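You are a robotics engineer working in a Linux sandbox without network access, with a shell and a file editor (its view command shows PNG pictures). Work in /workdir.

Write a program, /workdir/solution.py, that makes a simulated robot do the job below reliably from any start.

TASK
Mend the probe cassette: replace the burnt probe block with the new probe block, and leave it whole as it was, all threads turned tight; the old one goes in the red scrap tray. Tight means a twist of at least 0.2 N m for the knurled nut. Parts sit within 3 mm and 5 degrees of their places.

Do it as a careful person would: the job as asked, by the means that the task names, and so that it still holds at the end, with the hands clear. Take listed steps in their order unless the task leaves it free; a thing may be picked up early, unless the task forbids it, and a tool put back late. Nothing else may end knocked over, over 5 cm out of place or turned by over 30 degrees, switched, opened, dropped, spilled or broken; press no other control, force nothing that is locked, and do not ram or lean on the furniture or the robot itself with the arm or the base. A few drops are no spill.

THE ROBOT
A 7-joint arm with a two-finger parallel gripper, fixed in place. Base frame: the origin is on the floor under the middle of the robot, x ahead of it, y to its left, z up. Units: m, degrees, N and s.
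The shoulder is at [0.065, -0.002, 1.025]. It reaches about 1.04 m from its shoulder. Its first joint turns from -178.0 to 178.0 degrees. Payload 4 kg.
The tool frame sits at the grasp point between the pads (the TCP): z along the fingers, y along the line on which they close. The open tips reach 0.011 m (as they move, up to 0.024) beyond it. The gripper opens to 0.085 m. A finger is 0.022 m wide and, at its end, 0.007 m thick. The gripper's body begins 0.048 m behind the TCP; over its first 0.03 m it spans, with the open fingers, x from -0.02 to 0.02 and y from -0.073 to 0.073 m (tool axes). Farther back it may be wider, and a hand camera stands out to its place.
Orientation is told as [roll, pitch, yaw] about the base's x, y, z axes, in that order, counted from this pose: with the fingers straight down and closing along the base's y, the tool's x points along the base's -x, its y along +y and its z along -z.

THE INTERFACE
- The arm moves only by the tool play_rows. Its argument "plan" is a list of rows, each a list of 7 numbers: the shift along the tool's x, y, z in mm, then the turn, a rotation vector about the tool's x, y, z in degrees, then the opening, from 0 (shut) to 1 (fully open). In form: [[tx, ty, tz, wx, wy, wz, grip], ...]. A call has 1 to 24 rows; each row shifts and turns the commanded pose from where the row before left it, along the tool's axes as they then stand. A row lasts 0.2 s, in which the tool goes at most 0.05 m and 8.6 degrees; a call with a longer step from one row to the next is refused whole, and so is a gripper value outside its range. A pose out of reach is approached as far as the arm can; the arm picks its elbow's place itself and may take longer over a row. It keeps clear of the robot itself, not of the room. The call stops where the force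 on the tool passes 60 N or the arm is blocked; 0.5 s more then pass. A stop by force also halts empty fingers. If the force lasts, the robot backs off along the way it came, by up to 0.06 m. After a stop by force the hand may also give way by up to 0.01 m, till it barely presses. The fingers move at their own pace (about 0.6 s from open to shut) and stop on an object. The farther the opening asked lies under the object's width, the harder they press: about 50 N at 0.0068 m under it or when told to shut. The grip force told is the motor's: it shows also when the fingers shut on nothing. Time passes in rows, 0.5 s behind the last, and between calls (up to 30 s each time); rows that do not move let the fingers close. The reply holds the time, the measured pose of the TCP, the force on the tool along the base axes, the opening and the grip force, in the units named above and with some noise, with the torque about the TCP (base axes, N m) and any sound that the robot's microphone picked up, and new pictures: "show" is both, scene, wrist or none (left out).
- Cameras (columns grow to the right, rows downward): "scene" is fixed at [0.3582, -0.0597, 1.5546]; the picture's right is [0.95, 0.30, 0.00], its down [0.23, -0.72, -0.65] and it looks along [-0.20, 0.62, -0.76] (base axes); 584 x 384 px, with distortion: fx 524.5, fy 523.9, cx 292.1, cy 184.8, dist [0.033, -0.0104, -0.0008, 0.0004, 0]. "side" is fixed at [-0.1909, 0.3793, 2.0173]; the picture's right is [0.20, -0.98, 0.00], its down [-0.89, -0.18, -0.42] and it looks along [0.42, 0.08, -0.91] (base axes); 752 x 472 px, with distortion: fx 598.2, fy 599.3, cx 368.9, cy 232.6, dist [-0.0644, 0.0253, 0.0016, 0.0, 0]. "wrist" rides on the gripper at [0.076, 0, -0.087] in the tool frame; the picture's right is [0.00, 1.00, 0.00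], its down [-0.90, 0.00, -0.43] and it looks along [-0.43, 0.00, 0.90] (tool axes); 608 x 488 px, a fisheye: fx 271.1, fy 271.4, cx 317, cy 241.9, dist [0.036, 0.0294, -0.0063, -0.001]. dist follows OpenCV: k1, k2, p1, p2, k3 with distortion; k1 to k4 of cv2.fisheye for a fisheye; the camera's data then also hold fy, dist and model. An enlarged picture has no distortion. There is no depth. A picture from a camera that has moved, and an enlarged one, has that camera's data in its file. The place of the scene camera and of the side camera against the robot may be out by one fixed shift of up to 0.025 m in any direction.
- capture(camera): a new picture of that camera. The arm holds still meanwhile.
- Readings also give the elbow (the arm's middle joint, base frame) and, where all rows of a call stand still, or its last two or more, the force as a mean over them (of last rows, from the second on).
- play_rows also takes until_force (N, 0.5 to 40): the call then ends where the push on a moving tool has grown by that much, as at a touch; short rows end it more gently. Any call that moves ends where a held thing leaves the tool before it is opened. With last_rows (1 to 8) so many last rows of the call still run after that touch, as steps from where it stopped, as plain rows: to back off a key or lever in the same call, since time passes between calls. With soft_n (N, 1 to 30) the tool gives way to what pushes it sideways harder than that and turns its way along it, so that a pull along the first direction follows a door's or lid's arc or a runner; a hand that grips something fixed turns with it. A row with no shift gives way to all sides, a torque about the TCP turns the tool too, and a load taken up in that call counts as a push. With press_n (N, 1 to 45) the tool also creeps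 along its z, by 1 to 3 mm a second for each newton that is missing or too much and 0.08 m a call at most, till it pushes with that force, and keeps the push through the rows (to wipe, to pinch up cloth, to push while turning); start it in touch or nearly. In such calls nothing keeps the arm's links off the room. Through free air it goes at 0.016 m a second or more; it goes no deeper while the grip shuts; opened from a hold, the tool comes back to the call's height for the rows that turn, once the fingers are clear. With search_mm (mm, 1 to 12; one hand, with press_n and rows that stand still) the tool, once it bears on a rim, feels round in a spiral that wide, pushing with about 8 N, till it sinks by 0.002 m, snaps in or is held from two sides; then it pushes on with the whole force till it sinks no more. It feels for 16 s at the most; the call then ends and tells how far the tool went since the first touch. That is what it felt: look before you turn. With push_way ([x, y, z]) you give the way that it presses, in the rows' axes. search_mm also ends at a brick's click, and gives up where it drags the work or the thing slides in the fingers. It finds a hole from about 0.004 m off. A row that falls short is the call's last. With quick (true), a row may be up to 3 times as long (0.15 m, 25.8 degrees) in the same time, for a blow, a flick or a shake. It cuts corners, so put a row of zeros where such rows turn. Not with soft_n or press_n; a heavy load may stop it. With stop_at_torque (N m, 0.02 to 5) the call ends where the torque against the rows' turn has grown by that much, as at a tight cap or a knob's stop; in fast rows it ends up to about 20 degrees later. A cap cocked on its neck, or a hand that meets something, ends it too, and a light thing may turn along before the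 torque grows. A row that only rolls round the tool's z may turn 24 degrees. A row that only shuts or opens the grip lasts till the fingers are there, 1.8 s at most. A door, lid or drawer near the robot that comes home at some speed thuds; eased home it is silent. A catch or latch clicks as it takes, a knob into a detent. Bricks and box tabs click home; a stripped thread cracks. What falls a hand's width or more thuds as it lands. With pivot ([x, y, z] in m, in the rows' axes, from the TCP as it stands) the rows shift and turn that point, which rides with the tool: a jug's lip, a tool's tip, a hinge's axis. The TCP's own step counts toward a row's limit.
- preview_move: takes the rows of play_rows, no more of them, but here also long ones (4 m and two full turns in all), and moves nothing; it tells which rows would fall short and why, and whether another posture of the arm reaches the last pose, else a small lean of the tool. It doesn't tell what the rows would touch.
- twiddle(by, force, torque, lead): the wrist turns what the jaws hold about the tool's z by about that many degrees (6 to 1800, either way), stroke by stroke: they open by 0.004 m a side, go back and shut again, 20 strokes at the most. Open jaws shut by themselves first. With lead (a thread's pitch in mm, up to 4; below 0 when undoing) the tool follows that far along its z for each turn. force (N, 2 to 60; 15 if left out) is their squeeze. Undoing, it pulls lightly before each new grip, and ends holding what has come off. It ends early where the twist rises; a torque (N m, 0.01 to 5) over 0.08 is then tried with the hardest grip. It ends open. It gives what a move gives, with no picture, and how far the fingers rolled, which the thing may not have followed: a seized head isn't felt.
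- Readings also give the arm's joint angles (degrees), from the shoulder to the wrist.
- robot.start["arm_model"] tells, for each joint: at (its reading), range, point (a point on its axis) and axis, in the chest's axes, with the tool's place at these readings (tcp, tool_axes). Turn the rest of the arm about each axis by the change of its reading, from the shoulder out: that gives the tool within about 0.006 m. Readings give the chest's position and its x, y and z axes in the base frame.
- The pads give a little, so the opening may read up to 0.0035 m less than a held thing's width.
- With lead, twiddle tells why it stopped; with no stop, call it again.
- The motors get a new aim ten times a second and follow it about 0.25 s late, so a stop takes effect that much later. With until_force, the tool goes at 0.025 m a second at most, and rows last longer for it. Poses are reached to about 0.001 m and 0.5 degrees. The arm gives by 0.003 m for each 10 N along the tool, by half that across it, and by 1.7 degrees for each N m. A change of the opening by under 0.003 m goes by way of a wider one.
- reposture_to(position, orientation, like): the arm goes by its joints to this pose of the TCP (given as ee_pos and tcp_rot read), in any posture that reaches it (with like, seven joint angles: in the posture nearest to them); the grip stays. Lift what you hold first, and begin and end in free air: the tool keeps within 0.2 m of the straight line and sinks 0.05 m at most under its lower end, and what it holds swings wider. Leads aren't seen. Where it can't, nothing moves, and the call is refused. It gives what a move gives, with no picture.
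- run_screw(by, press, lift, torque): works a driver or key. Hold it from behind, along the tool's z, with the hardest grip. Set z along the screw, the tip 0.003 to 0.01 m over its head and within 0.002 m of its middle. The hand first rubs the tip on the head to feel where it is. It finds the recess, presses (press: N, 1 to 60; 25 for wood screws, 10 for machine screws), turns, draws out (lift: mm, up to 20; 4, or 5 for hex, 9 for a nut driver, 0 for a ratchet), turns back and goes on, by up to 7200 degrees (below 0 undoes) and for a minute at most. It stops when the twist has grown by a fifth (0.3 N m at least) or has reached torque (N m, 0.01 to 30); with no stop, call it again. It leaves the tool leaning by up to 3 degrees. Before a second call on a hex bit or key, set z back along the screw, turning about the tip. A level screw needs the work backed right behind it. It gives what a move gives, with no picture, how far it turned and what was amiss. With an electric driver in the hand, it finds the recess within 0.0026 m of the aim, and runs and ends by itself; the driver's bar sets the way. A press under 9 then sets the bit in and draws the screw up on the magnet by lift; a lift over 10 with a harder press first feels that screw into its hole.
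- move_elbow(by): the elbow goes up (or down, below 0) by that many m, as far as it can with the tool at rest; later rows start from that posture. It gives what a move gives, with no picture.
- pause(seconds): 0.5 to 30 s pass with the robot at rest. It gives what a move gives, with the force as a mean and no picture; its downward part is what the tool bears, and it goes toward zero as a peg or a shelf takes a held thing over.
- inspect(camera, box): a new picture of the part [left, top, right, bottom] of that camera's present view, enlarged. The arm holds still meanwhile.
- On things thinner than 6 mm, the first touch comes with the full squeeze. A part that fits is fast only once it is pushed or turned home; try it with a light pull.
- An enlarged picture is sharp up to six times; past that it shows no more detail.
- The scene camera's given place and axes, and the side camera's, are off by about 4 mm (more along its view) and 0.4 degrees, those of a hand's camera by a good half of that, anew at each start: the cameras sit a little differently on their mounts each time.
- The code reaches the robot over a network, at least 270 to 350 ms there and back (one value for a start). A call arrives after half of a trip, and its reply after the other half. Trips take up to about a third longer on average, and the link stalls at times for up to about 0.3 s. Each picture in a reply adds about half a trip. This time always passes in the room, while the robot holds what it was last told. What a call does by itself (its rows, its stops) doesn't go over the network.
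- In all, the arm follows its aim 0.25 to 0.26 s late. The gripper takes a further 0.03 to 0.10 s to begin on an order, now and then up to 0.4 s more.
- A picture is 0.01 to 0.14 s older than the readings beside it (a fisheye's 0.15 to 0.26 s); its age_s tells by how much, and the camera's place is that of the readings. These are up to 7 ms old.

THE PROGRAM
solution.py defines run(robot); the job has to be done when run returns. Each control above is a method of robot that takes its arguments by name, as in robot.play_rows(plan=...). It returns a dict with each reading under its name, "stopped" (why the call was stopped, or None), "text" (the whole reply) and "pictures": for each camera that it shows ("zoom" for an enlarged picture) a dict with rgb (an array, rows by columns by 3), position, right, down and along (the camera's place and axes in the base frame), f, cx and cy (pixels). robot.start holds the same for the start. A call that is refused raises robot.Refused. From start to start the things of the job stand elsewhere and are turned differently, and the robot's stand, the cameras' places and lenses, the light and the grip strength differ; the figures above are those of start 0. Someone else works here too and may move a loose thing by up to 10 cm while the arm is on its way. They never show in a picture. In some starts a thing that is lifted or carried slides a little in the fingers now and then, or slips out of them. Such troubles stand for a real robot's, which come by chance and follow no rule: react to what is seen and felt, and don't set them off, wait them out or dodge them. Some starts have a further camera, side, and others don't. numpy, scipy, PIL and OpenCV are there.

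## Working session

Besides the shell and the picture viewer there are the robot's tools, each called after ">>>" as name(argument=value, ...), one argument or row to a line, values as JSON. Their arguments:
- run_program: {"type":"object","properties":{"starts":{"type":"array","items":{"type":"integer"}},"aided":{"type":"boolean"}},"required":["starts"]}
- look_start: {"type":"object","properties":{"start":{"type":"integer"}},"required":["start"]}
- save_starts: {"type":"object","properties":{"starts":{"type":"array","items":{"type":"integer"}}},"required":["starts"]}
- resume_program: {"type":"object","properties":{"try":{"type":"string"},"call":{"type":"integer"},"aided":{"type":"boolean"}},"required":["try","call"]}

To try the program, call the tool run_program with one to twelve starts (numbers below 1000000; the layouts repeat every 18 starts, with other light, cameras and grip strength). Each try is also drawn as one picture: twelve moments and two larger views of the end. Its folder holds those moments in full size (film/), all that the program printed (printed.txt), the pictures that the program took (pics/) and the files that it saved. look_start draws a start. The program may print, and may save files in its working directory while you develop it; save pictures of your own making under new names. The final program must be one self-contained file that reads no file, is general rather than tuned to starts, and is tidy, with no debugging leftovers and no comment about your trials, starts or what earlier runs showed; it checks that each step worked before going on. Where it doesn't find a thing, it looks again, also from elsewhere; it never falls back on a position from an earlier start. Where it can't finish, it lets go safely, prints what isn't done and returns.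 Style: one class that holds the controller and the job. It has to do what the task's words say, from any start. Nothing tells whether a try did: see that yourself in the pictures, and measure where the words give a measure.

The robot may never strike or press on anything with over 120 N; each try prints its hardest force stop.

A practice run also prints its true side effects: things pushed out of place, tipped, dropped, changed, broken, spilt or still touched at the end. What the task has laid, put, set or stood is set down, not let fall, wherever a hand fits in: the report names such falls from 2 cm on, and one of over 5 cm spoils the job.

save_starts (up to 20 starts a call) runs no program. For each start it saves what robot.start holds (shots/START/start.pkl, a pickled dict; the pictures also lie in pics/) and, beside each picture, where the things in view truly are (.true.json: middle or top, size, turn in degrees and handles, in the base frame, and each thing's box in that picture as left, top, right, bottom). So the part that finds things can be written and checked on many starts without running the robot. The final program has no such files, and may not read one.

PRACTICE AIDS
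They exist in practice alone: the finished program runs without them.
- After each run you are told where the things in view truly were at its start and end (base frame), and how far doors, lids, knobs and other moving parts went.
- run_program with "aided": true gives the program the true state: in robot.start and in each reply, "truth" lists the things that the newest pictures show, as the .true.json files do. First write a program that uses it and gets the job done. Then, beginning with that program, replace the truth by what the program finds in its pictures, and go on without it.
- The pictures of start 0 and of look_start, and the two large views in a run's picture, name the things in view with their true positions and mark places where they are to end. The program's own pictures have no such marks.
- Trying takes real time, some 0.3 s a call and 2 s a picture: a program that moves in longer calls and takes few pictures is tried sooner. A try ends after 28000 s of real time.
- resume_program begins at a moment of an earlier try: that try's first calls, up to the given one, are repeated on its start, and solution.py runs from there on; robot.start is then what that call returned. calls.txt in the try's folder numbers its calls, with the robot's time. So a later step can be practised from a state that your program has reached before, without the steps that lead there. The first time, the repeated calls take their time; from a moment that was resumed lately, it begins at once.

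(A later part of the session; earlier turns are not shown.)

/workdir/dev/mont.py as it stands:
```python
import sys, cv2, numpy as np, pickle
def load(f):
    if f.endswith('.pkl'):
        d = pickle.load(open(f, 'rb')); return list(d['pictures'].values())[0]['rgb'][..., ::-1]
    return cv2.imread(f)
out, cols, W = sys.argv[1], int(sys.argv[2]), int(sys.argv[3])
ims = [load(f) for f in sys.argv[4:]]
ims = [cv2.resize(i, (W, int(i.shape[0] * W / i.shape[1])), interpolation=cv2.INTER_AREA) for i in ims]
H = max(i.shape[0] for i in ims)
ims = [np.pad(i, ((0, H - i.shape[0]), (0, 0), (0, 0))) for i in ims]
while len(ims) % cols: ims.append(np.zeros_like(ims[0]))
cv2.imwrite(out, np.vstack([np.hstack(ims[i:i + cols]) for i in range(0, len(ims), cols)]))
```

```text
 1048.4 #496      kept [392.0 581.2 789.8] yaw -46.7 tilt 0.0 centre [391.99 581.23 798.85]
done: tighten the second nut
 1052.6 #499   see ov62 guide plate ok s 0.99 c 0.80 n 11 0.4s [443.9 529.9 785.6] yaw 135.4 tilt 0.9 centre [443.8  529.86 792.55] TRUE [444. 530. 793.] -45.0 0
 1052.6 #499      kept [443.8 529.9 785.9] yaw 135.4 tilt 0.0 centre [443.84 529.9  792.91]
 1052.6 #500   see ov63 knurled nut ok s 0.97 c 0.98 n 11 0.2s [496.6 477.0 790.7] yaw -81.0 tilt 0.3 centre [496.69 476.97 799.72] TRUE [496. 477. 799.] 24.0 0
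 1052.6 #500      kept [496.8 476.8 790.4] yaw -81.1 tilt 0.0 centre [496.81 476.81 799.36]
 1052.6 #501   see ov64 knurled nut ok s 0.93 c 0.97 n 11 0.2s [391.6 581.5 786.1] yaw -47.1 tilt 2.2 centre [391.3  581.43 795.08] TRUE [392. 581. 799.] 58.0 0
 1052.6 #501      kept [391.6 581.5 786.1] yaw -47.1 tilt 2.2 centre [391.3  581.43 795.08]
 1052.6 #501 SEEK scrap tray
 1059.7 #505   see ov65 scrap tray ok s 1.00 c 0.98 n 30 0.6s [655.8 443.9 740.6] yaw 45.1 tilt 0.0 centre [655.81 443.87 752.9 ] TRUE [656. 444. 752.] -45.0 0
 1059.7 #505      kept [655.8 443.9 739.9] yaw 45.0 tilt 0.0 centre [655.81 443.88 752.16]
 1059.7 #506   see ov66 burnt probe block ok s 0.97 c 0.98 n 11 0.2s [655.0 441.9 745.2] yaw -104.9 tilt 1.8 centre [655.66 441.75 766.66] TRUE [656. 442. 765.] 75.0 0
 1059.7 #506      kept [655.7 441.7 743.9] yaw -104.9 tilt 0.0 centre [655.68 441.71 765.41]
done: check the whole
 1064.2 #508 END real 699

start 13: the program ran to its end; ended at 925 s after 473 calls; force stops 0; side effects: none; picture: runs/015_start13/film.png
truly, at the start (base frame, m): probe block middle [0.488, 0.246, 0.775], turned -90.0 degrees; probe block middle [0.488, 0.174, 0.775], turned -90.0 degrees; new probe block middle [0.41, 0.466, 0.761], turned 13.0 degrees; retainer plate middle [0.488, 0.21, 0.782], turned -90.0 degrees; guide plate middle [0.488, 0.21, 0.793], turned -90.0 degrees; knurled nut middle [0.488, 0.284, 0.799], turned -90.0 degrees; knurled nut middle [0.488, 0.136, 0.799], turned -90.0 degrees; burnt probe block middle [0.488, 0.21, 0.775], turned -90.0 degrees; red scrap tray top [0.578, 0.0, 0.744], turned -90.0 degrees; scrap tray middle [0.578, 0.0, 0.752], turned -90.0 degrees
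truly, at the end (base frame, m): probe block middle [0.488, 0.246, 0.775], turned -90.0 degrees; probe block middle [0.488, 0.174, 0.775], turned -90.0 degrees; new probe block middle [0.488, 0.211, 0.775], turned 90.0 degrees; retainer plate middle [0.487, 0.21, 0.782], turned -90.0 degrees; guide plate middle [0.488, 0.21, 0.793], turned -90.0 degrees; knurled nut middle [0.488, 0.284, 0.799], turned -19.0 degrees; knurled nut middle [0.488, 0.136, 0.799], turned 10.0 degrees; burnt probe block middle [0.58, 0.0, 0.765], turned -179.0 degrees; red scrap tray top [0.578, 0.0, 0.744], turned -90.0 degrees; scrap tray middle [0.578, 0.0, 0.752], turned -90.0 degrees; leaflet middle [0.822, 0.21, 0.873], turned -98.0 degrees; power relay middle [0.568, -0.335, 0.757], turned -100.0 degrees; power relay middle [0.638, -0.335, 0.757], turned -95.0 degrees
246 29.6  
  860.5 #440    play 11 {'stop_at_torque': 0.12} tcp [487.7 283.9 818.5] F [-0.6, 0.3, 3.3] Tz -0.05 w 0.0248 29.1  
  870.5 #443    play 11 {'stop_at_torque': 0.12} tcp [488.1 284.4 818.8] F [0.4, 0.7, 1.1] Tz 0.0 w 0.0252 28.8  
  880.5 #446    play 11 {'stop_at_torque': 0.12} tcp [488.  284.2 817.9] F [-0.8, -1.3, -0.5] Tz -0.05 w 0.0249 29.0  
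  890.8 #449    play 11 {'stop_at_torque': 0.12} tcp [487.9 283.5 818.2] F [0.5, -4.6, -0.2] Tz -0.01 w 0.0251 28.9  
  897.9 #451    play 11 {'stop_at_torque': 0.12} tcp [487.5 284.4 818.4] F [-0.1, 0.6, 0.7] Tz -0.11 w 0.025 29.2 STOP stopped in row 3: the torque grew by the amount asked; the commanded pose is now the measured one 
  900.9 #453   tight 8 0.14 0.0248 36.7
  902.1 #454   tight 8 0.22 0.0248 36.9
  903.3 #455   tight 8 0.38 0.0248 37.2
  904.5 #456   tight 3 0.51 0.0248 36.4
nut turned to 0.38 N m
  909.6 #461   see ov60 knurled nut ok s 0.89 c 0.97 n 11 0.2s [488.3 283.9 788.5] yaw -63.1 tilt 1.8 centre [488.24 283.65 797.52] TRUE [488. 284. 799.] -19.0 0
  909.6 #461      kept [488.0 284.3 790.5] yaw -63.5 tilt 0.0 centre [487.98 284.31 799.51]
done: tighten the second nut
  914.1 #464   see ov61 guide plate ok s 0.93 c 0.80 n 11 0.3s [487.7 210.1 785.5] yaw 89.7 tilt 0.3 centre [487.7  210.13 792.51] TRUE [488. 210. 793.] -90.0 0
  914.1 #464      kept [487.7 210.1 786.1] yaw 89.6 tilt 0.0 centre [487.72 210.11 793.08]
  914.1 #465   see ov62 knurled nut ok s 0.93 c 0.98 n 11 0.2s [487.7 136.1 790.8] yaw -95.2 tilt 0.5 centre [487.72 136.04 799.76] TRUE [488. 136. 799.] 10.0 0
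  914.1 #465      kept [487.8 136.2 791.2] yaw -95.3 tilt 0.0 centre [487.79 136.23 800.16]
  914.1 #466   see ov63 knurled nut ok s 0.91 c 0.96 n 11 0.2s [487.9 284.2 786.1] yaw -63.8 tilt 1.9 centre [487.63 284.33 795.14] TRUE [488. 284. 799.] -19.0 0
  914.1 #466      kept [487.5 284.2 786.9] yaw -63.8 tilt 0.0 centre [487.53 284.24 795.9 ]
  914.1 #466 SEEK scrap tray
  920.7 #470   see ov64 scrap tray ok s 1.00 c 0.98 n 30 0.5s [578.3 0.2 740.8] yaw -0.1 tilt 0.8 centre [578.1    0.23 753.03] TRUE [578.   0. 752.] -90.0 0
  920.7 #470      kept [577.9 0.2 740.1] yaw -0.1 tilt 0.0 centre [577.93   0.23 752.33]
  920.7 #471   see ov65 burnt probe block ok s 0.92 c 0.87 n 11 0.2s [580.0 0.3 745.7] yaw 0.2 tilt 1.8 centre [580.24  -0.38 767.22] TRUE [580.   0. 765.] -179.0 0
  920.7 #471      kept [580.0 -0.4 744.1] yaw 0.5 tilt 0.0 centre [579.96  -0.43 765.58]
done: check the whole
  924.9 #473 END real 612

start 16: the program ran to its end; ended at 1014 s after 490 calls; force stops 0; side effects: none; picture: runs/015_start16/film.png
truly, at the start (base frame, m): probe block middle [0.313, 0.59, 0.775], turned -45.0 degrees; probe block middle [0.363, 0.539, 0.775], turned -45.0 degrees; new probe block middle [0.211, 0.762, 0.761], turned -50.0 degrees; retainer plate middle [0.338, 0.564, 0.782], turned -45.0 degrees; guide plate middle [0.338, 0.564, 0.793], turned -45.0 degrees; knurled nut middle [0.286, 0.617, 0.799], turned -45.0 degrees; knurled nut middle [0.39, 0.512, 0.799], turned -45.0 degrees; burnt probe block middle [0.338, 0.564, 0.775], turned -45.0 degrees; red scrap tray top [0.55, 0.479, 0.744], turned -45.0 degrees; scrap tray middle [0.55, 0.479, 0.752], turned -45.0 degrees
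truly, at the end (base frame, m): probe block middle [0.312, 0.59, 0.775], turned -45.0 degrees; probe block middle [0.363, 0.539, 0.775], turned -45.0 degrees; new probe block middle [0.338, 0.564, 0.775], turned -45.0 degrees; retainer plate middle [0.337, 0.564, 0.782], turned -45.0 degrees; guide plate middle [0.338, 0.565, 0.793], turned -45.0 degrees; knurled nut middle [0.286, 0.617, 0.799], turned -154.0 degrees; knurled nut middle [0.39, 0.512, 0.799], turned 146.0 degrees; burnt probe block middle [0.55, 0.48, 0.765], turned -135.0 degrees; red scrap tray top [0.55, 0.479, 0.744], turned -45.0 degrees; scrap tray middle [0.55, 0.479, 0.752], turned -45.0 degrees; leaflet middle [0.536, 0.774, 0.873], turned -46.0 degrees; power relay middle [0.78, 0.235, 0.757], turned -55.0 degrees; power relay middle [0.829, 0.285, 0.757], turned -50.0 degrees
e': 0.12} tcp [285.9 616.6 818.6] F [2.6, 0.1, -0.2] Tz -0.01 w 0.025 38.6  
  954.3 #459    play 11 {'stop_at_torque': 0.12} tcp [285.9 616.4 818.2] F [1.5, -2.1, 0.6] Tz -0.01 w 0.0249 38.9  
  964.6 #461    play 11 {'stop_at_torque': 0.12} tcp [286.1 616.2 817.5] F [2.7, -0.6, 0.2] Tz -0.01 w 0.0251 39.3  
  975.7 #464    play 11 {'stop_at_torque': 0.12} tcp [286.3 616.2 818.1] F [2.5, -1.2, 1.0] Tz 0.0 w 0.0252 39.3  
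  983.9 #467    play 11 {'stop_at_torque': 0.12} tcp [285.9 616.6 819. ] F [-1.0, 0.0, 0.3] Tz -0.1 w 0.0252 39.4 STOP stopped in row 3: the torque grew by the amount asked; the commanded pose is now the measured one 
  987.0 #469   tight 8 0.14 0.0252 39.8
  988.3 #470   tight 8 0.35 0.0252 39.7
  989.6 #471   tight 8 0.36 0.0252 40.3
  990.9 #472   tight 3 0.3 0.0256 40.0
  992.2 #473   tight 3 0.38 0.0256 39.4
nut turned to 0.36 N m
  997.8 #478   see ov60 knurled nut ok s 0.87 c 0.98 n 11 0.1s [286.2 616.7 788.5] yaw -19.0 tilt 2.0 centre [286.36 616.39 797.48] TRUE [286. 617. 799.] -154.0 0
  997.8 #478      kept [285.7 616.8 790.6] yaw -19.5 tilt 0.0 centre [285.67 616.75 799.6 ]
done: tighten the second nut
 1002.4 #481   see ov61 guide plate ok s 0.91 c 0.80 n 11 0.3s [337.5 564.9 785.2] yaw 135.2 tilt 0.3 centre [337.49 564.89 792.24] TRUE [338. 565. 793.] -45.0 0
 1002.4 #481      kept [337.5 564.9 785.9] yaw 135.2 tilt 0.0 centre [337.51 564.92 792.94]
 1002.4 #482   see ov62 knurled nut ok s 0.91 c 0.98 n 11 0.2s [390.5 512.1 790.6] yaw -48.4 tilt 0.4 centre [390.52 512.06 799.62] TRUE [390. 512. 799.] 146.0 0
 1002.4 #482      kept [390.4 512.2 790.9] yaw -48.3 tilt 0.0 centre [390.44 512.15 799.89]
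 1002.4 #483   see ov63 knurled nut ok s 0.90 c 0.96 n 11 0.1s [285.3 616.7 786.0] yaw -19.5 tilt 2.1 centre [285.04 616.52 795.04] TRUE [286. 617. 799.] -154.0 0
 1002.4 #483      kept [285.3 616.7 786.0] yaw -19.5 tilt 2.1 centre [285.04 616.52 795.04]
 1002.4 #483 SEEK scrap tray
 1009.6 #487   see ov64 scrap tray ok s 0.99 c 0.98 n 30 0.5s [550.3 479.5 740.6] yaw 45.1 tilt 0.9 centre [550.17 479.35 752.83] TRUE [550. 479. 752.] -45.0 0
 1009.6 #487      kept [550.1 479.3 739.9] yaw 45.1 tilt 0.0 centre [550.12 479.29 752.2 ]
 1009.6 #488   see ov65 burnt probe block ok s 0.90 c 0.92 n 11 0.2s [550.0 480.0 745.8] yaw 45.0 tilt 1.7 centre [550.65 479.75 767.28] TRUE [550. 480. 765.] -135.0 0
 1009.6 #488      kept [550.5 479.6 743.9] yaw 45.1 tilt 0.0 centre [550.53 479.57 765.45]
done: check the whole
 1014.1 #490 END real 636

start 17: the program ran to its end; ended at 582 s after 262 calls; force stops 0; side effects: none; picture: runs/015_start17/film.png
truly, at the start (base frame, m): probe block middle [0.277, 0.625, 0.775], turned -45.0 degrees; probe block middle [0.328, 0.574, 0.775], turned -45.0 degrees; new probe block middle [0.073, 0.544, 0.761], turned 106.0 degrees; retainer plate middle [0.303, 0.6, 0.782], turned -45.0 degrees; guide plate middle [0.303, 0.6, 0.793], turned -45.0 degrees; knurled nut middle [0.25, 0.652, 0.799], turned -45.0 degrees; knurled nut middle [0.355, 0.547, 0.799], turned -45.0 degrees; burnt probe block middle [0.303, 0.6, 0.775], turned -45.0 degrees; red scrap tray top [0.515, 0.515, 0.744], turned -45.0 degrees; scrap tray middle [0.515, 0.515, 0.752], turned -45.0 degrees
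truly, at the end (base frame, m): probe block middle [0.277, 0.625, 0.775], turned -45.0 degrees; probe block middle [0.328, 0.574, 0.775], turned -45.0 degrees; new probe block middle [0.073, 0.544, 0.761], turned 106.0 degrees; retainer plate middle [0.392, 0.368, 0.744], turned -45.0 degrees; guide plate middle [0.183, 0.465, 0.747], turned -45.0 degrees; knurled nut middle [0.166, 0.576, 0.749], turned 106.0 degrees; knurled nut middle [0.279, 0.464, 0.749], turned 75.0 degrees; burnt probe block middle [0.515, 0.515, 0.765], turned -135.0 degrees; red scrap tray top [0.515, 0.515, 0.744], turned -45.0 degrees
 [  0.  -57.3   0. ] centre [513.92 513.94 796.43]
  506.1 #230    play 19 {'until_force': 4} tcp [514.4 514.6 776.4] F [-0.6, 0.4, 0.8] Tz -0.02 w 0.0318 31.0 STOP stopped in row 19: the force on the tool changed by as much as was asked; the commanded pose now lies on the row's line, as far along as the tool got 
  506.1 #230   set_down True in the scrap tray off [-1.16 -0.13 -0.77]
  511.2 #235   see ov34 burnt probe block ok s 0.85 c 0.63 n 11 0.2s [514.1 514.1 744.8] yaw 45.3 tilt 1.5 centre [514.54 514.44 766.25] TRUE [515. 515. 765.] -135.0 0
  511.2 #235      kept [514.1 514.0 743.8] yaw 44.9 tilt 0.0 centre [514.07 514.02 765.3 ]
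done: put the burnt block in the tray
  511.2 #235 GRIP new probe block -> in its place: w 20 open 34 cost 0.20 lean 50 twist 20 strain 6.7 0.2s
  518.3 #239   see ov35 new probe block NO s 0.06 c 0.98 n 11 0.2s [619.1 -68.7 757.2] yaw -62.1 tilt 92.2 centre [600.06 -78.71 756.39] TRUE [ 73. 544. 761.] 106.0 0
  518.3 #239   pick False width 0.0847 0.0
  518.3 #239 SEEK new probe block
  525.4 #243   see ov36 new probe block NO s 0.46 c 0.00 n 144 0.7s [442.3 296.9 779.1] yaw 134.0 tilt 167.1 centre [446.48 294.59 758.15] TRUE [ 73. 544. 761.] 106.0 0
  525.4 #244   see ov37 new probe block NO s 0.41 c 0.99 n 144 0.8s [614.8 -62.3 783.0] yaw 45.0 tilt 174.8 centre [613.29 -63.45 761.61] TRUE [ 73. 544. 761.] 106.0 0
  534.1 #248   see ov38 new probe block ok s 0.80 c 0.81 n 144 0.7s [816.7 -274.7 752.9] yaw -26.3 tilt 97.0 centre [ 831.22 -290.35  750.29] TRUE [ 73. 544. 761.] 106.0 0
  534.1 #248      kept [816.7 -274.7 752.9] yaw -26.3 tilt 97.0 centre [ 831.22 -290.35  750.29]
  534.1 #248 GRIP new probe block -> in its place: w 32 open 46 cost 1.80 lean 23 twist -26 strain 3.3 0.1s
  572.8 #256   see ov39 new probe block NO s 0.17 c 0.97 n 11 0.2s [811.2 -270.6 752.3] yaw -9.5 tilt 97.0 centre [ 828.26 -283.35  749.64] TRUE [ 73. 544. 761.] 106.0 0
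  572.8 #256   pick False width 0.0847 0.1
  572.8 #256 SEEK new probe block
  578.0 #260   see ov40 new probe block ok s 0.72 c 0.35 n 144 0.9s [1068.7 22.1 751.8] yaw 169.1 tilt 89.5 centre [1083.74   37.49  751.96] TRUE [ 73. 544. 761.] 106.0 0
  578.0 #260      kept [1070.9 24.0 749.8] yaw 140.2 tilt 90.0 centre [1085.73   39.65  749.79]
Stopped: the new probe block cannot be gripped where it lies. Not done: seat the new block; put the retainer plate back; put the guide plate back; tighten the first nut; tighten the second nut; check the whole.
  582.1 #262 END real 392
```

```bash
cd /workdir/runs; grep -n "SEEK\|new probe" 015_start17/printed.txt | head -14 | cut -c1-200; for s in 0 4 5 10 11 12 13 16; do echo "== $s: $(grep -c 'search_mm' 015_start$s/printed.txt) searches"; grep " NO \|slipp\|SOUND\|set_down False\|pick False\|load False" 015_start$s/printed.txt | cut -c1-150; done; python ../dev/mont.py /tmp/m.png 4 450 015_start1/ov_021.jpg 015_start2/ov_042.jpg 015_start6/ov_054.jpg 015_start6/ov_059.jpg 015_start17/ov_009.jpg 015_start17/ov_010.jpg 015_start17/ov_038.jpg 015_start17/ov_040.jpg; ls 015_start6/film 015_start17/pics | head -50 | tr '\n' ' '
```

```text
9:   39.5 #22 SEEK scrap tray
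12:   45.9 #26 SEEK new probe block
13:   60.0 #34   see ov9 new probe block NO s 0.59 c 0.95 n 144 0.9s [168.4 389.7 783.5] yaw 169.5 tilt 176.6 centre [168.6  390.89 762.01] TRUE [ 73. 544. 761.] 106.0 0
14:   72.6 #41   see ov10 new probe block ok s 0.72 c 0.99 n 144 0.9s [619.6 -67.3 756.5] yaw -77.8 tilt 90.2 centre [598.62 -71.79 756.38] TRUE [ 73. 544. 761.] 106.0 0
136:  511.2 #235 GRIP new probe block -> in its place: w 20 open 34 cost 0.20 lean 50 twist 20 strain 6.7 0.2s
137:  518.3 #239   see ov35 new probe block NO s 0.06 c 0.98 n 11 0.2s [619.1 -68.7 757.2] yaw -62.1 tilt 92.2 centre [600.06 -78.71 756.39] TRUE [ 73. 544. 761.] 106.0 0
139:  518.3 #239 SEEK new probe block
140:  525.4 #243   see ov36 new probe block NO s 0.46 c 0.00 n 144 0.7s [442.3 296.9 779.1] yaw 134.0 tilt 167.1 centre [446.48 294.59 758.15] TRUE [ 73. 544. 761.] 106.0 0
141:  525.4 #244   see ov37 new probe block NO s 0.41 c 0.99 n 144 0.8s [614.8 -62.3 783.0] yaw 45.0 tilt 174.8 centre [613.29 -63.45 761.61] TRUE [ 73. 544. 761.] 106.0 0
142:  534.1 #248   see ov38 new probe block ok s 0.80 c 0.81 n 144 0.7s [816.7 -274.7 752.9] yaw -26.3 tilt 97.0 centre [ 831.22 -290.35  750.29] TRUE [ 73. 544. 761.] 106.0 0
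144:  534.1 #248 GRIP new probe block -> in its place: w 32 open 46 cost 1.80 lean 23 twist -26 strain 3.3 0.1s
145:  572.8 #256   see ov39 new probe block NO s 0.17 c 0.97 n 11 0.2s [811.2 -270.6 752.3] yaw -9.5 tilt 97.0 centre [ 828.26 -283.35  749.64] TRUE [ 73. 544. 761.] 106.0 0
147:  572.8 #256 SEEK new probe block
148:  578.0 #260   see ov40 new probe block ok s 0.72 c 0.35 n 144 0.9s [1068.7 22.1 751.8] yaw 169.1 tilt 89.5 centre [1083.74   37.49  751.96] TRUE [ 73. 544. 761.] 106.0 0
== 0: 1 searches
== 4: 1 searches
== 5: 0 searches
== 10: 0 searches
== 11: 0 searches
== 12: 1 searches
== 13: 0 searches
== 16: 0 searches
015_start17/pics: 000_scene.json 000_scene.png 000_side.json 000_side.png 000_wrist.json 000_wrist.png 004_wrist.json 004_wrist.png 005_zoom.json 005_zoom.png 009_zoom.json 009_zoom.png 013_zoom.json 013_zoom.png 017_zoom.json 017_zoom.png 021_zoom.json 021_zoom.png 024_zoom.json 024_zoom.png 028_zoom.json 028_zoom.png 032_wrist.json 032_wrist.png 033_zoom.json 033_zoom.png 034_wrist.json 034_wrist.png 038_wrist.json 038_wrist.png 042_wrist.json 042_wrist.png 043_zoom.json 043_zoom.png 047_wrist.json 047_wrist.png 051_wrist.json 051_wrist.png 052_zoom.json 052_zoom.png 056_wrist.json 056_wrist.png 057_zoom.json 057_zoom.png 110_zoom.json 110_zoom.png 114_zoom.json 114_zoom.png 121_zoom.json 
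```

View /tmp/m.png

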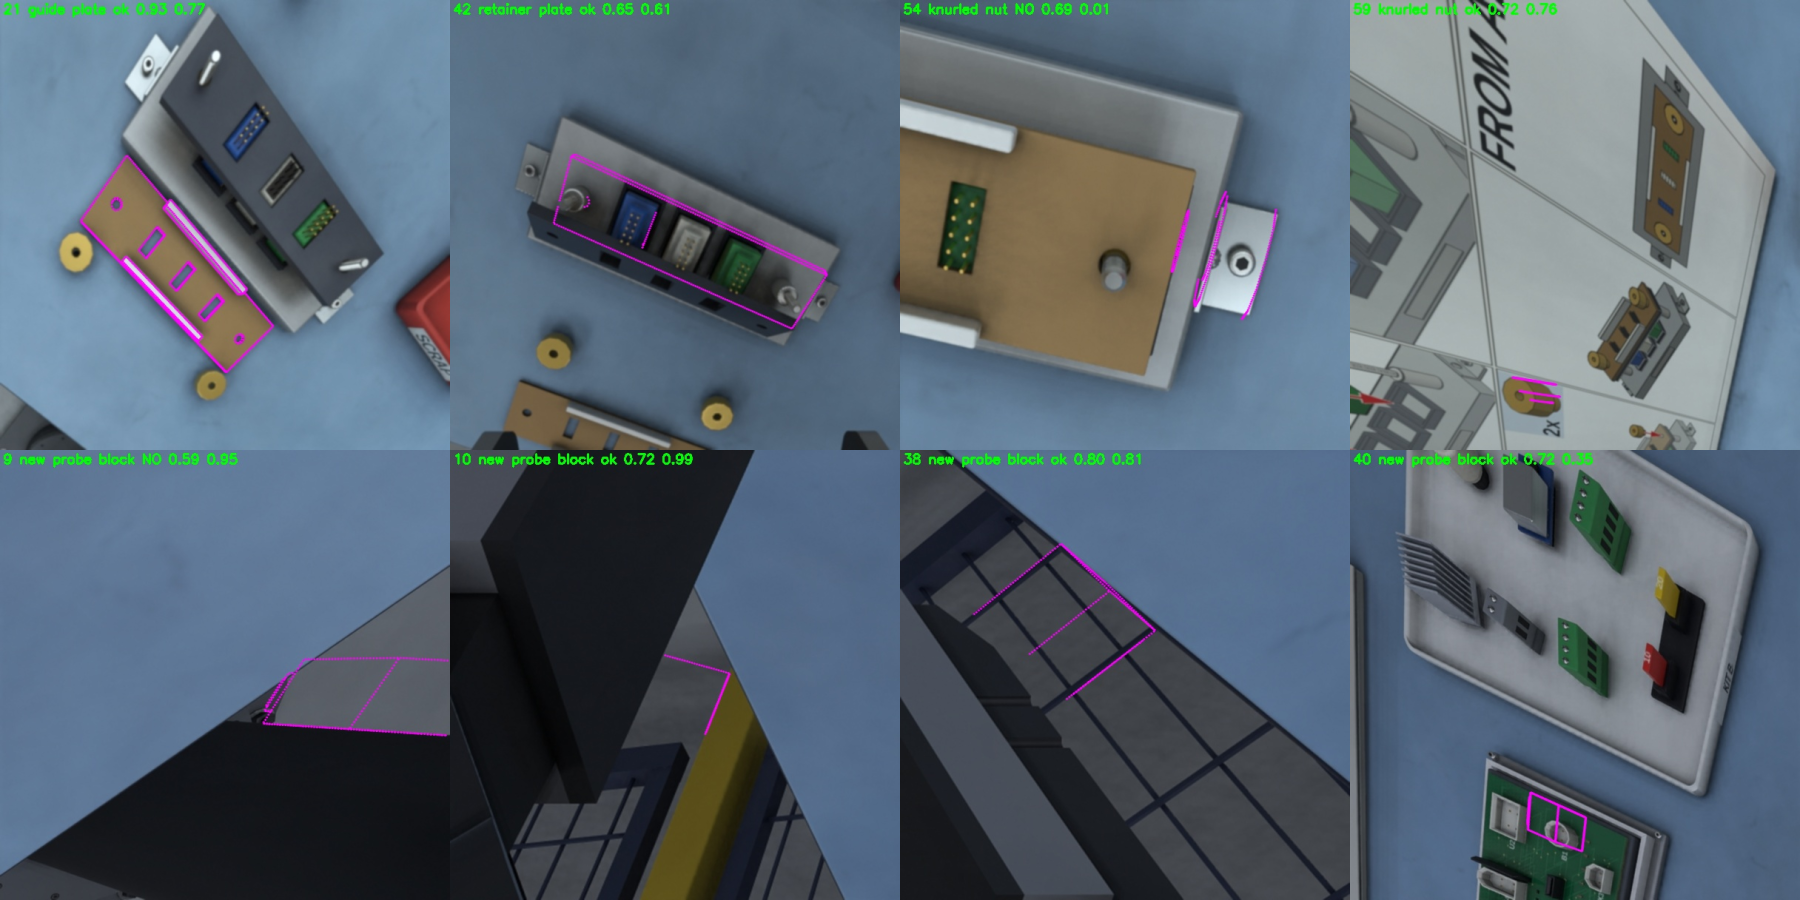

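```bash
cd /workdir/dev; wc -l p1.py p2.py dbg.py; cat p1.py
```

```text
  480 p1.py
  868 p2.py
   84 dbg.py
 1432 total
"""Mends the probe cassette: the burnt probe block goes to the scrap tray, the new one takes its place.

All things are found by laying the edges of simple models on the hand camera's pictures. Poses are
4 x 4 matrices in the base frame; lengths are in metres, save in the models, which are in mm.
"""
import functools
import itertools
from types import SimpleNamespace as Record

import cv2
import numpy as np
from scipy.optimize import least_squares
from scipy.spatial.transform import Rotation

MM = 0.001
UP = np.array([0.0, 0.0, 1.0])


# ---------------------------------------------------------------- poses

def pose(shift=(0, 0, 0), turn=(0, 0, 0)):
    """A pose from a shift and a rotation vector in degrees."""
    T = np.eye(4)
    T[:3, :3] = Rotation.from_rotvec(np.radians(turn)).as_matrix()
    T[:3, 3] = shift
    return T


def flat(place, yaw=0.0):
    """A level pose at this place, turned by yaw degrees."""
    return pose(place, (0, 0, yaw))


def raised(T, height):
    return pose(UP * height) @ T


def turned(T, centre, turn):
    """The pose after a turn about a point, both given in the base frame."""
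    return pose(centre, turn) @ pose(-centre) @ T


def inverse(T):
    out = np.eye(4)
    out[:3, :3] = T[:3, :3].T
    out[:3, 3] = -T[:3, :3].T @ T[:3, 3]
    return out


def apply(T, points):
    return np.asarray(points, float) @ T[:3, :3].T + T[:3, 3]


def turn_of(T):
    return np.degrees(Rotation.from_matrix(T[:3, :3]).as_rotvec())


def bearing(way):
    return float(np.degrees(np.arctan2(way[1], way[0])))


def tilt_of(T):
    return float(np.degrees(np.arccos(np.clip(T[2, 2], -1, 1))))


def wrap(angle, period=360.0):
    return (angle + period / 2) % period - period / 2


def apart(A, B):
    """The distance and the angle between two poses."""
    step = inverse(A) @ B
    return np.linalg.norm(step[:3, 3]), np.linalg.norm(turn_of(step))


def close(A, B, distance, angle):
    return bool(np.all(np.array(apart(A, B)) < (distance, angle)))


def hand_pose(place, heading, lean=(0, 0, 0)):
    """The tool pointing down with this heading, then leant by a level rotation vector."""
    return pose(place, lean) @ flat((0, 0, 0), heading) @ np.diag([-1.0, 1.0, -1.0, 1.0])


def heading_and_lean(T):
    axis = np.cross(-UP, T[:3, 2])
    lean = axis / (np.linalg.norm(axis) + 1e-12) * (180 - tilt_of(T))
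    return bearing(-(pose(turn=-lean) @ T)[:3, 0]), lean


# ---------------------------------------------------------------- models

def rectangle(length, width, x=0.0, y=0.0):
    return np.array([[1, -1], [1, 1], [-1, 1], [-1, -1]]) * [length / 2, width / 2] + [x, y]


def polygon(diameter, sides, x=0.0, y=0.0):
    angles = (np.arange(sides) + 0.5) * 2 * np.pi / sides
    return np.stack([np.cos(angles), np.sin(angles)], 1) * diameter / 2 + [x, y]


def cut_square(side, cut):
    a, b = side / 2, side / 2 - cut
    return np.array([[a, -b], [a, b], [b, a], [-b, a], [-a, b], [-a, -b], [-b, -a], [b, -a]])


def walls(outline):
    along = np.roll(outline, -1, 0) - outline
    normals = np.stack([along[:, 1], -along[:, 0], 0 * along[:, 0]], 1)
    normals /= np.linalg.norm(normals, axis=1, keepdims=True)
    return normals, np.sum(normals[:, :2] * outline, 1)


def prism(outline, low, high, holes=(), sharp=True):
    """An upright convex prism with through holes, in mm. Only sharp ones are matched to pictures."""
    outline, holes, low, high = outline * MM, [hole * MM for hole in holes], low * MM, high * MM
    normals, offsets = walls(outline)
    lines = []
    for loop in [outline] + holes:
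        for a, b in zip(loop, np.roll(loop, -1, 0)):
            lines += [([*a, z], [*b, z]) for z in (low, high)]
            if len(loop) == 4:
                lines.append(([*a, low], [*a, high]))
    return Record(planes=(np.vstack([normals, UP, -UP]), np.r_[offsets, high, -low]), sharp=sharp,
                  holes=[walls(hole) for hole in holes], lines=np.array(lines), top=high,
                  corners=np.array([[*p, z] for p in outline for z in (low, high)]))


def along_edges(prisms, spacing):
    """Evenly spread points on the prisms' edges, and the edges' directions there."""
    points, tangents = [], []
    for a, b in np.concatenate([p.lines for p in prisms]):
        length = np.linalg.norm(b - a)
        count = max(1, int(length / spacing))
        points.append(a + np.outer((np.arange(count) + 0.5) / count, b - a))
        tangents.append(np.tile((b - a) / length, (count, 1)))
    return np.vstack(points), np.vstack(tangents)


def model(*prisms, spacing=1.5):
    """A rigid body made of prisms."""
    corners = np.vstack([p.corners for p in prisms])
    centre = (corners.min(0) + corners.max(0)) / 2
    points, tangents = along_edges([p for p in prisms if p.sharp], spacing * MM)
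    return Record(prisms=prisms, points=points, tangents=tangents, corners=corners, centre=centre,
                  radius=np.linalg.norm(corners - centre, axis=1).max(),
                  frame=np.vstack([corners, along_edges(prisms, 5 * MM)[0]]))


def span(planes, starts, ways):
    """The stretch of each segment (as shares of it) that lies inside a convex body."""
    normals, offsets = planes
    rate = normals @ ways.T
    rate[np.abs(rate) < 1e-12] = 1e-12
    share = (offsets[:, None] - normals @ starts.T) / rate
    return (np.where(rate < 0, share, 0).max(0).clip(0, 1),
            np.where(rate > 0, share, 1).min(0).clip(0, 1))


def hidden(points, eye, body):
    """Which points the body hides from the eye, all in the body's frame."""
    ways = eye - points
    length = np.linalg.norm(ways, axis=1)
    out = np.zeros(len(points), bool)
    for part in body.prisms:
        enter, leave = span(part.planes, points, ways)
        through = leave - enter
        for hole in part.holes if through.max(initial=0) > 0 else ():
            a, b = span(hole, points, ways)
            through = through - (np.minimum(b, leave) - np.maximum(a, enter)).clip(0)
        out |= through * length > 0.2 * MM
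    return out


def gap_to(points, body):
    """About how far the nearest of the points lies outside the body; below zero inside."""
    gap = np.inf
    for part in body.prisms:
        outside = (part.planes[0] @ points.T - part.planes[1][:, None]).max(0)
        for normals, offsets in part.holes:
            outside = np.maximum(outside, (offsets[:, None] - normals @ points.T).min(0))
        gap = min(gap, outside.min())
    return gap


def gap_between(a, A, b, B):
    relative = inverse(B) @ A
    return min(gap_to(apply(relative, a.frame), b), gap_to(apply(inverse(relative), b.frame), a))


def heights(body, T):
    return apply(T, body.corners)[:, 2]


# The cassette's frame lies on the bench under its middle, x along its length.
STUDS, POCKETS = (-74, 74), (-36, 0, 36)
BLOCK_SEAT, RETAINER_SEAT, GUIDE_SEAT, NUT_SEAT = 14, 38, 46, 50
POCKET_RIM, THREAD_START, STUD_TIP, PITCH = 21, 56, 64, 1.0
TRAY_FLOOR, TRAY_RIM, TRAY_INSIDE = 4, 25, 108


def plate_prism(width, low, high, window):
    holes = [rectangle(*window, x) for x in POCKETS] + [polygon(8, 12, x) for x in STUDS]
    return prism(rectangle(176, width), low, high, holes)


def guide_prisms(z=0):
    rails = [prism(rectangle(90, 4.5, 0, y), z + 4, z + 14) for y in (-23.75, 23.75)]
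    return [plate_prism(52, z, z + 4, (8.6, 21))] + rails


def nut_prisms(x=0, z=0):
    bore = [polygon(6.7, 12, x)]
    return [prism(polygon(26, 12, x), z + 7, z + 18, bore), prism(polygon(14, 12, x), z, z + 7, bore)]


SLAB = prism(rectangle(197, 79), 0, BLOCK_SEAT)
BASE = model(SLAB, *[prism(rectangle(22, 30, x), 0, 12, sharp=False) for x in (-109.5, 109.5)],
             *[prism(rectangle(29, 41, x), BLOCK_SEAT, POCKET_RIM, [rectangle(21.6, 33.4, x)])
               for x in POCKETS],
             *[prism(polygon(13, 12, x), BLOCK_SEAT, RETAINER_SEAT) for x in STUDS],
             *[prism(polygon(6, 8, x), RETAINER_SEAT, STUD_TIP, sharp=False) for x in STUDS])
BLOCK = model(prism(rectangle(20, 32), 0, 24), prism(rectangle(12, 24), 24, 30),
              prism(rectangle(9, 21), 30, 32), prism(rectangle(5, 17), 32, 43, sharp=False), spacing=0.8)
RETAINER = model(plate_prism(44, 0, 8, (14, 26)))
GUIDE = model(*guide_prisms())
NUT = model(*nut_prisms(), spacing=0.6)
TRAY = model(prism(cut_square(120, 5), 0, TRAY_RIM - 0.5, [cut_square(112.6, 3)]),
             prism(rectangle(113, 113), 0, TRAY_FLOOR, sharp=False), spacing=3)
NUTS_ON = [p for x in STUDS for p in nut_prisms(x, NUT_SEAT)]
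LID = model(guide_prisms(GUIDE_SEAT)[0], *NUTS_ON)
WHOLE = model(SLAB, plate_prism(44, RETAINER_SEAT, GUIDE_SEAT, (14, 26)), *guide_prisms(GUIDE_SEAT),
              *NUTS_ON)

# The hand, in the tool's frame.
STROKE = 0.085
CAMERA_MOUNT = pose((0.0757, 0, -0.0873), (-19.98, -19.98, 88.41))
WRIST = model(prism(polygon(84, 8), -150, -78), prism(polygon(100, 8), -310, -150),
              prism(rectangle(70, 64, 70), -140, -70))


def tip_reach(opening):
    """How far the finger tips stand beyond the TCP."""
    return float(np.interp(opening, [0.025, 0.038, 0.051, 0.068, 0.085],
                           [0.0239, 0.0227, 0.0208, 0.0167, 0.011]))


@functools.lru_cache(maxsize=None)
def fingers_at(half, tip):
    def both(length, inner, outer, low, high):
        return [prism(rectangle(length, outer - inner, 0, side * (inner + outer) / 2), low, high)
                for side in (-1, 1)]

    knuckle = max(62, half + 31)
    return model(*both(22, half, half + 7.5, tip - 38, tip), *both(16, half, half + 15, tip - 38, tip - 9),
                 *both(28, half, half + 27, tip - 55, tip - 31), *both(40, min(half, 14), knuckle, -78, tip - 55),
                 prism(rectangle(40, 60), -78, -48), spacing=4)


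def fingers(opening):
    return fingers_at(round(opening / MM) / 2, round(tip_reach(opening) / MM, 1))


# ---------------------------------------------------------------- pictures

WIDE, NARROW = (6, 4, 2.5, 1.5, 1, 1), (3, 2, 1.5, 1)


def view_of(picture):
    """A picture with its camera's pose and lens."""
    T = np.eye(4)
    axes = np.stack([picture["right"], picture["down"], picture["along"]], 1)
    T[:3, :3] = Rotation.from_matrix(axes).as_matrix()
    T[:3, 3] = picture["position"]
    f, dist = picture["f"], picture.get("dist")
    K = np.array([[f, 0, picture["cx"]], [0, picture.get("fy", f), picture["cy"]], [0, 0, 1]])
    return Record(rgb=cv2.GaussianBlur(np.asarray(picture["rgb"], np.float32), (0, 0), 0.7), T=T, K=K,
                  dist=None if dist is None else np.array(dist, float),
                  fisheye=picture.get("model") == "fisheye")


def project(view, points):
    """The pixels that show these points of the base frame."""
    x, y, z = apply(inverse(view.T), points).reshape(-1, 3).T
    k = view.dist
    if view.fisheye:
        r = np.hypot(x, y) + 1e-12
        t = np.arctan2(r, z)
        scale = t * np.polyval([k[3], k[2], k[1], k[0], 1], t * t) / r
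    else:
        scale = 1 / np.maximum(z, MM)
        if k is not None:
            scale *= np.polyval([k[4], k[1], k[0], 1], np.minimum((x * x + y * y) * scale ** 2, 1))
    return np.stack([x * scale, y * scale], 1) * np.diag(view.K)[:2] + view.K[:2, 2]


def on_level(view, pixels, height):
    """Where the rays of these pixels meet a level plane."""
    undistort = cv2.fisheye.undistortPoints if view.fisheye else cv2.undistortPoints
    plane = undistort(np.asarray(pixels, float).reshape(-1, 1, 2), view.K, view.dist).reshape(-1, 2)
    ways = np.c_[plane, np.ones(len(plane))] @ view.T[:3, :3].T
    return view.T[:3, 3] + ways * ((height - view.T[2, 3]) / np.minimum(ways[:, 2:], -1e-3))


def sight_line(view, point):
    """The shift toward the camera that raises this point by one."""
    way = view.T[:3, 3] - point
    return way / way[2]


def in_picture(view, pixels, margin=0):
    size = np.array(view.rgb.shape[1::-1])
    return np.all((pixels >= margin) & (pixels <= size - 1 - margin), -1)


def sample(image, pixels):
    pixels = pixels.astype(np.float32)
    return cv2.remap(image.astype(np.float32), pixels[..., 0], pixels[..., 1], cv2.INTER_LINEAR,
                     borderMode=cv2.BORDER_REPLICATE)


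def cover(view, bodies):
    """The pixels behind which these posed bodies stand."""
    mask = np.zeros(view.rgb.shape[:2], np.uint8)
    for body, T in bodies:
        for part in body.prisms:
            pixels = project(view, apply(T, np.vstack([part.corners, part.lines.mean(1)])))
            cv2.fillConvexPoly(mask, cv2.convexHull(pixels.clip(-5000, 5000).astype(np.int32)), 1)
    return mask > 0


def tints(view):
    """Each pixel's redness and warmth (red over green, and over blue, as logarithms)."""
    logs = np.log(view.rgb + 6)
    return np.dstack([logs[..., 0] - logs[..., 1], logs[..., 0] - logs[..., 2]])


def bench_tint(view):
    """The tint of the blue bench top, which stands for the camera's colour cast."""
    lit = tints(view)[view.rgb[..., 1] > 50]
    return np.median(lit[lit[:, 1] <= np.percentile(lit[:, 1], 12)], 0)


def colours(view, cast):
    """Masks of the colours that tell the things apart."""
    redness, warmth = np.moveaxis(tints(view) - cast, 2, 0)
    green = view.rgb[..., 1]
    blue = (np.abs(warmth) < 0.17) & (np.abs(redness) < 0.14) & (green > 45)
    light = green / np.percentile(green[blue] if blue.mean() > 0.1 else green, 70)
    return {"bench": blue & (light > 0.5), "dark": (light < 0.55) & (warmth < 0.55) & (redness < 0.4),
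            "pale": (warmth > 0.2) & (warmth < 0.7) & (light > 0.35), "red": redness > 0.7,
            "warm": (redness > 0.15) & (redness < 0.7) & (warmth > 0.6)}


def blobs(mask, least):
    outlines = cv2.findContours(mask.astype(np.uint8), cv2.RETR_EXTERNAL, cv2.CHAIN_APPROX_SIMPLE)[0]
    return [outline.reshape(-1, 2) for outline in outlines if cv2.contourArea(outline) >= least]


def cassette_sightings(view, cast):
    """Poses of the cassette that explain a brown patch's outline, each with its misfit."""
    eye, ways, found = view.T[:3, 3], polygon(2, 24), []
    mask = cv2.morphologyEx(np.uint8(colours(view, cast)["warm"]), cv2.MORPH_CLOSE, np.ones((3, 3)))
    for outline in blobs(mask, 200):
        ground = on_level(view, outline, eye[2] - 1) - eye
        middle, size, angle = cv2.minAreaRect(ground[:, :2].astype(np.float32))
        if not 2 < max(size) / (min(size) + 1e-6) < 5:
            continue
        place = eye + np.array([*middle, -1]) * 2 * LID.radius / max(size) - LID.centre
        extent = (outline @ ways.T).max(0) + 0.5
        fit = least_squares(
            lambda x: (project(view, apply(flat(x[:3], x[3]), LID.corners)) @ ways.T).max(0) - extent,
            [*place, angle + 90 * (size[1] > size[0])], x_scale=[0.01, 0.01, 0.01, 1], max_nfev=30)
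        misfit = np.sqrt(np.mean(fit.fun ** 2)) / np.ptp(outline, axis=0).max()
        found.append((misfit, flat(fit.x[:3], fit.x[3])))
    return found


def visible_edges(view, body, T, others, stride=1):
    """The body's edge points that are in sight, their pixels, and the directions across the edges."""
    points, tangents = body.points[::stride], body.tangents[::stride]
    at = project(view, apply(T, points))
    along = project(view, apply(T, points + tangents * 0.2 * MM)) - at
    length = np.linalg.norm(along, axis=1)
    keep = in_picture(view, at, 3) & (length > 0.25 * np.median(length))
    for other, place in [(body, T), *others]:
        back = inverse(place)
        keep[keep] = ~hidden(apply(back @ T, points[keep]), apply(back, view.T[:3, 3]), other)
    return points[keep], at[keep], along[keep, ::-1] / length[keep, None] * [1, -1]


def slide_to_edges(view, body, guesses, others, reach, cell=6):
    """Slides each guessed pose sideways, by up to reach, to where its edges suit the picture best.
    Returns the poses, best first."""
    small = cv2.resize(view.rgb, None, fx=1 / cell, fy=1 / cell, interpolation=cv2.INTER_AREA)
    slope = cv2.Sobel(small, -1, 1, 0) / 4 + 1j * cv2.Sobel(small, -1, 0, 1) / 4
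    grain = (slope ** 2).sum(2) / (np.linalg.norm(small, axis=2) + 40) ** 2
    grain /= np.abs(grain) + 0.07 ** 2
    distance = np.linalg.norm(apply(guesses[0], body.centre) - view.T[:3, 3])
    steps = int(reach / distance * view.K[0, 0] / cell) + 1
    side = 2 * steps + 1
    grain = np.pad(grain.astype(np.complex64), steps + 1)
    windows = np.lib.stride_tricks.sliding_window_view(grain, (side, side))
    ranked = []
    for T in guesses:
        _, at, across = visible_edges(view, body, T, others, stride=3)
        if len(at) < 10:
            continue
        column, row = ((at + 0.5) / cell + 1).astype(int).T
        phase = ((across[:, 0] - 1j * across[:, 1]) ** 2).astype(np.complex64)
        score = np.tensordot(phase, windows[row, column], 1).real / (len(at) + 20)
        shift = (np.array(np.unravel_index(score.argmax(), score.shape))[::-1] - steps) * cell
        centre = apply(T, body.centre)
        there = on_level(view, project(view, centre) + shift, centre[2])[0]
        ranked.append((score.max(), pose(there - centre) @ T))
    return [T for _, T in sorted(ranked, key=lambda entry: -entry[0])]


def edge_peaks(view, at, across, reach):
    """Offsets along each line across an edge, and the picture's contrast where it peaks there."""
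    steps = np.arange(-reach - 1, reach + 1.01, 0.5)
    line = at[:, None] + across[:, None] * steps[:, None]
    colour = sum(sample(view.rgb, line + across[:, None, ::-1] * [s, -s]) for s in (-1.5, 0, 1.5)) / 3
    contrast = np.linalg.norm(colour[:, 4:] - colour[:, :-4], axis=2)
    contrast /= np.linalg.norm(colour[:, 2:-2], axis=2) + 40
    left, middle, right = contrast[:, :-2], contrast[:, 1:-1], contrast[:, 2:]
    peak = (middle >= left) & (middle > right)
    between = 0.25 * (right - left) / np.maximum(2 * middle - left - right, 1e-6)
    return steps[3:-3] + between * peak, middle * peak


def fit_edges(view, body, T, others, spread, axes=np.eye(4), widths=WIDE):
    """Moves the body till its edges lie on the picture's. spread tells how far it may shift (mm)
    and turn (degrees) in the given axes. Gives the pose (at), the share of its visible edges that
    the picture bears out (support), and a merit, which also grows with their length."""
    spread = np.array(spread, float) * [MM, MM, MM, 1, 1, 1]
    frame = axes.copy()
    frame[:3, 3] = apply(T, body.centre)
    start = inverse(frame) @ T

    def posed(x):
        return frame @ pose(x[:3] * spread[:3], x[3:] * spread[3:]) @ start

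    x, support = np.zeros(6), 0.0
    for width in widths:
        points, at, across = visible_edges(view, body, posed(x), others)
        if len(points) < 20:
            return Record(at=T, support=0.0, merit=0.0)
        slope = np.stack([np.sum((project(view, apply(posed(x + step), points)) - at) * across, 1)
                          for step in np.eye(6) / 100], 1) * 100
        where, contrast = edge_peaks(view, at, across, int(2.5 * width + 2))
        strength = contrast ** 2 / (contrast ** 2 + 0.06 ** 2)
        move = np.zeros(6)
        for _ in range(8):
            pull = strength * np.exp(-0.5 * ((where - (slope @ move)[:, None]) / width) ** 2)
            total = pull.sum(1)
            aim = (pull * where).sum(1) / (total + 1e-9)
            weight = total / (total + 0.3) / (4 * width ** 2)
            move = np.linalg.solve(slope.T @ (slope * weight[:, None]) + np.eye(6),
                                   slope.T @ (weight * aim) - x)
        x = x + move
        near = np.abs(where - (slope @ move)[:, None]) < 1.6
        support = float(np.mean((near & (contrast > 0.03)).any(1)))
    return Record(at=posed(x), support=support, merit=(support - 0.5) * len(points) ** 0.5)


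def colour_share(view, mask, body, T, others):
    """The share of the body's visible outline that is filled by the mask."""
    nearer = [(b, B) for b, B in others if heights(b, B).min() > heights(body, T).min() + MM]
    area = cover(view, [(body, T)]) & ~cover(view, nearer)
    return float(mask[area].mean()) if area.any() else 0.0


def crown_light(view, T):
    """How bright a probe block's top is against its shoulder. A burnt block's top is black."""
    crown = list(itertools.product((-3.5, 0, 3.5), (-9, -6, -2, 2, 6, 9), [32]))
    shoulder = [(x, y, 24) for x in (-8, 0, 8) for y in (-14, -7, 0, 7, 14) if abs(x) == 8 or abs(y) == 14]
    light = [np.median(sample(view.rgb.max(2), project(view, apply(T, np.array(points) * MM))[None]))
             for points in (crown, shoulder)]
    return light[0] / (light[1] + 1)
```

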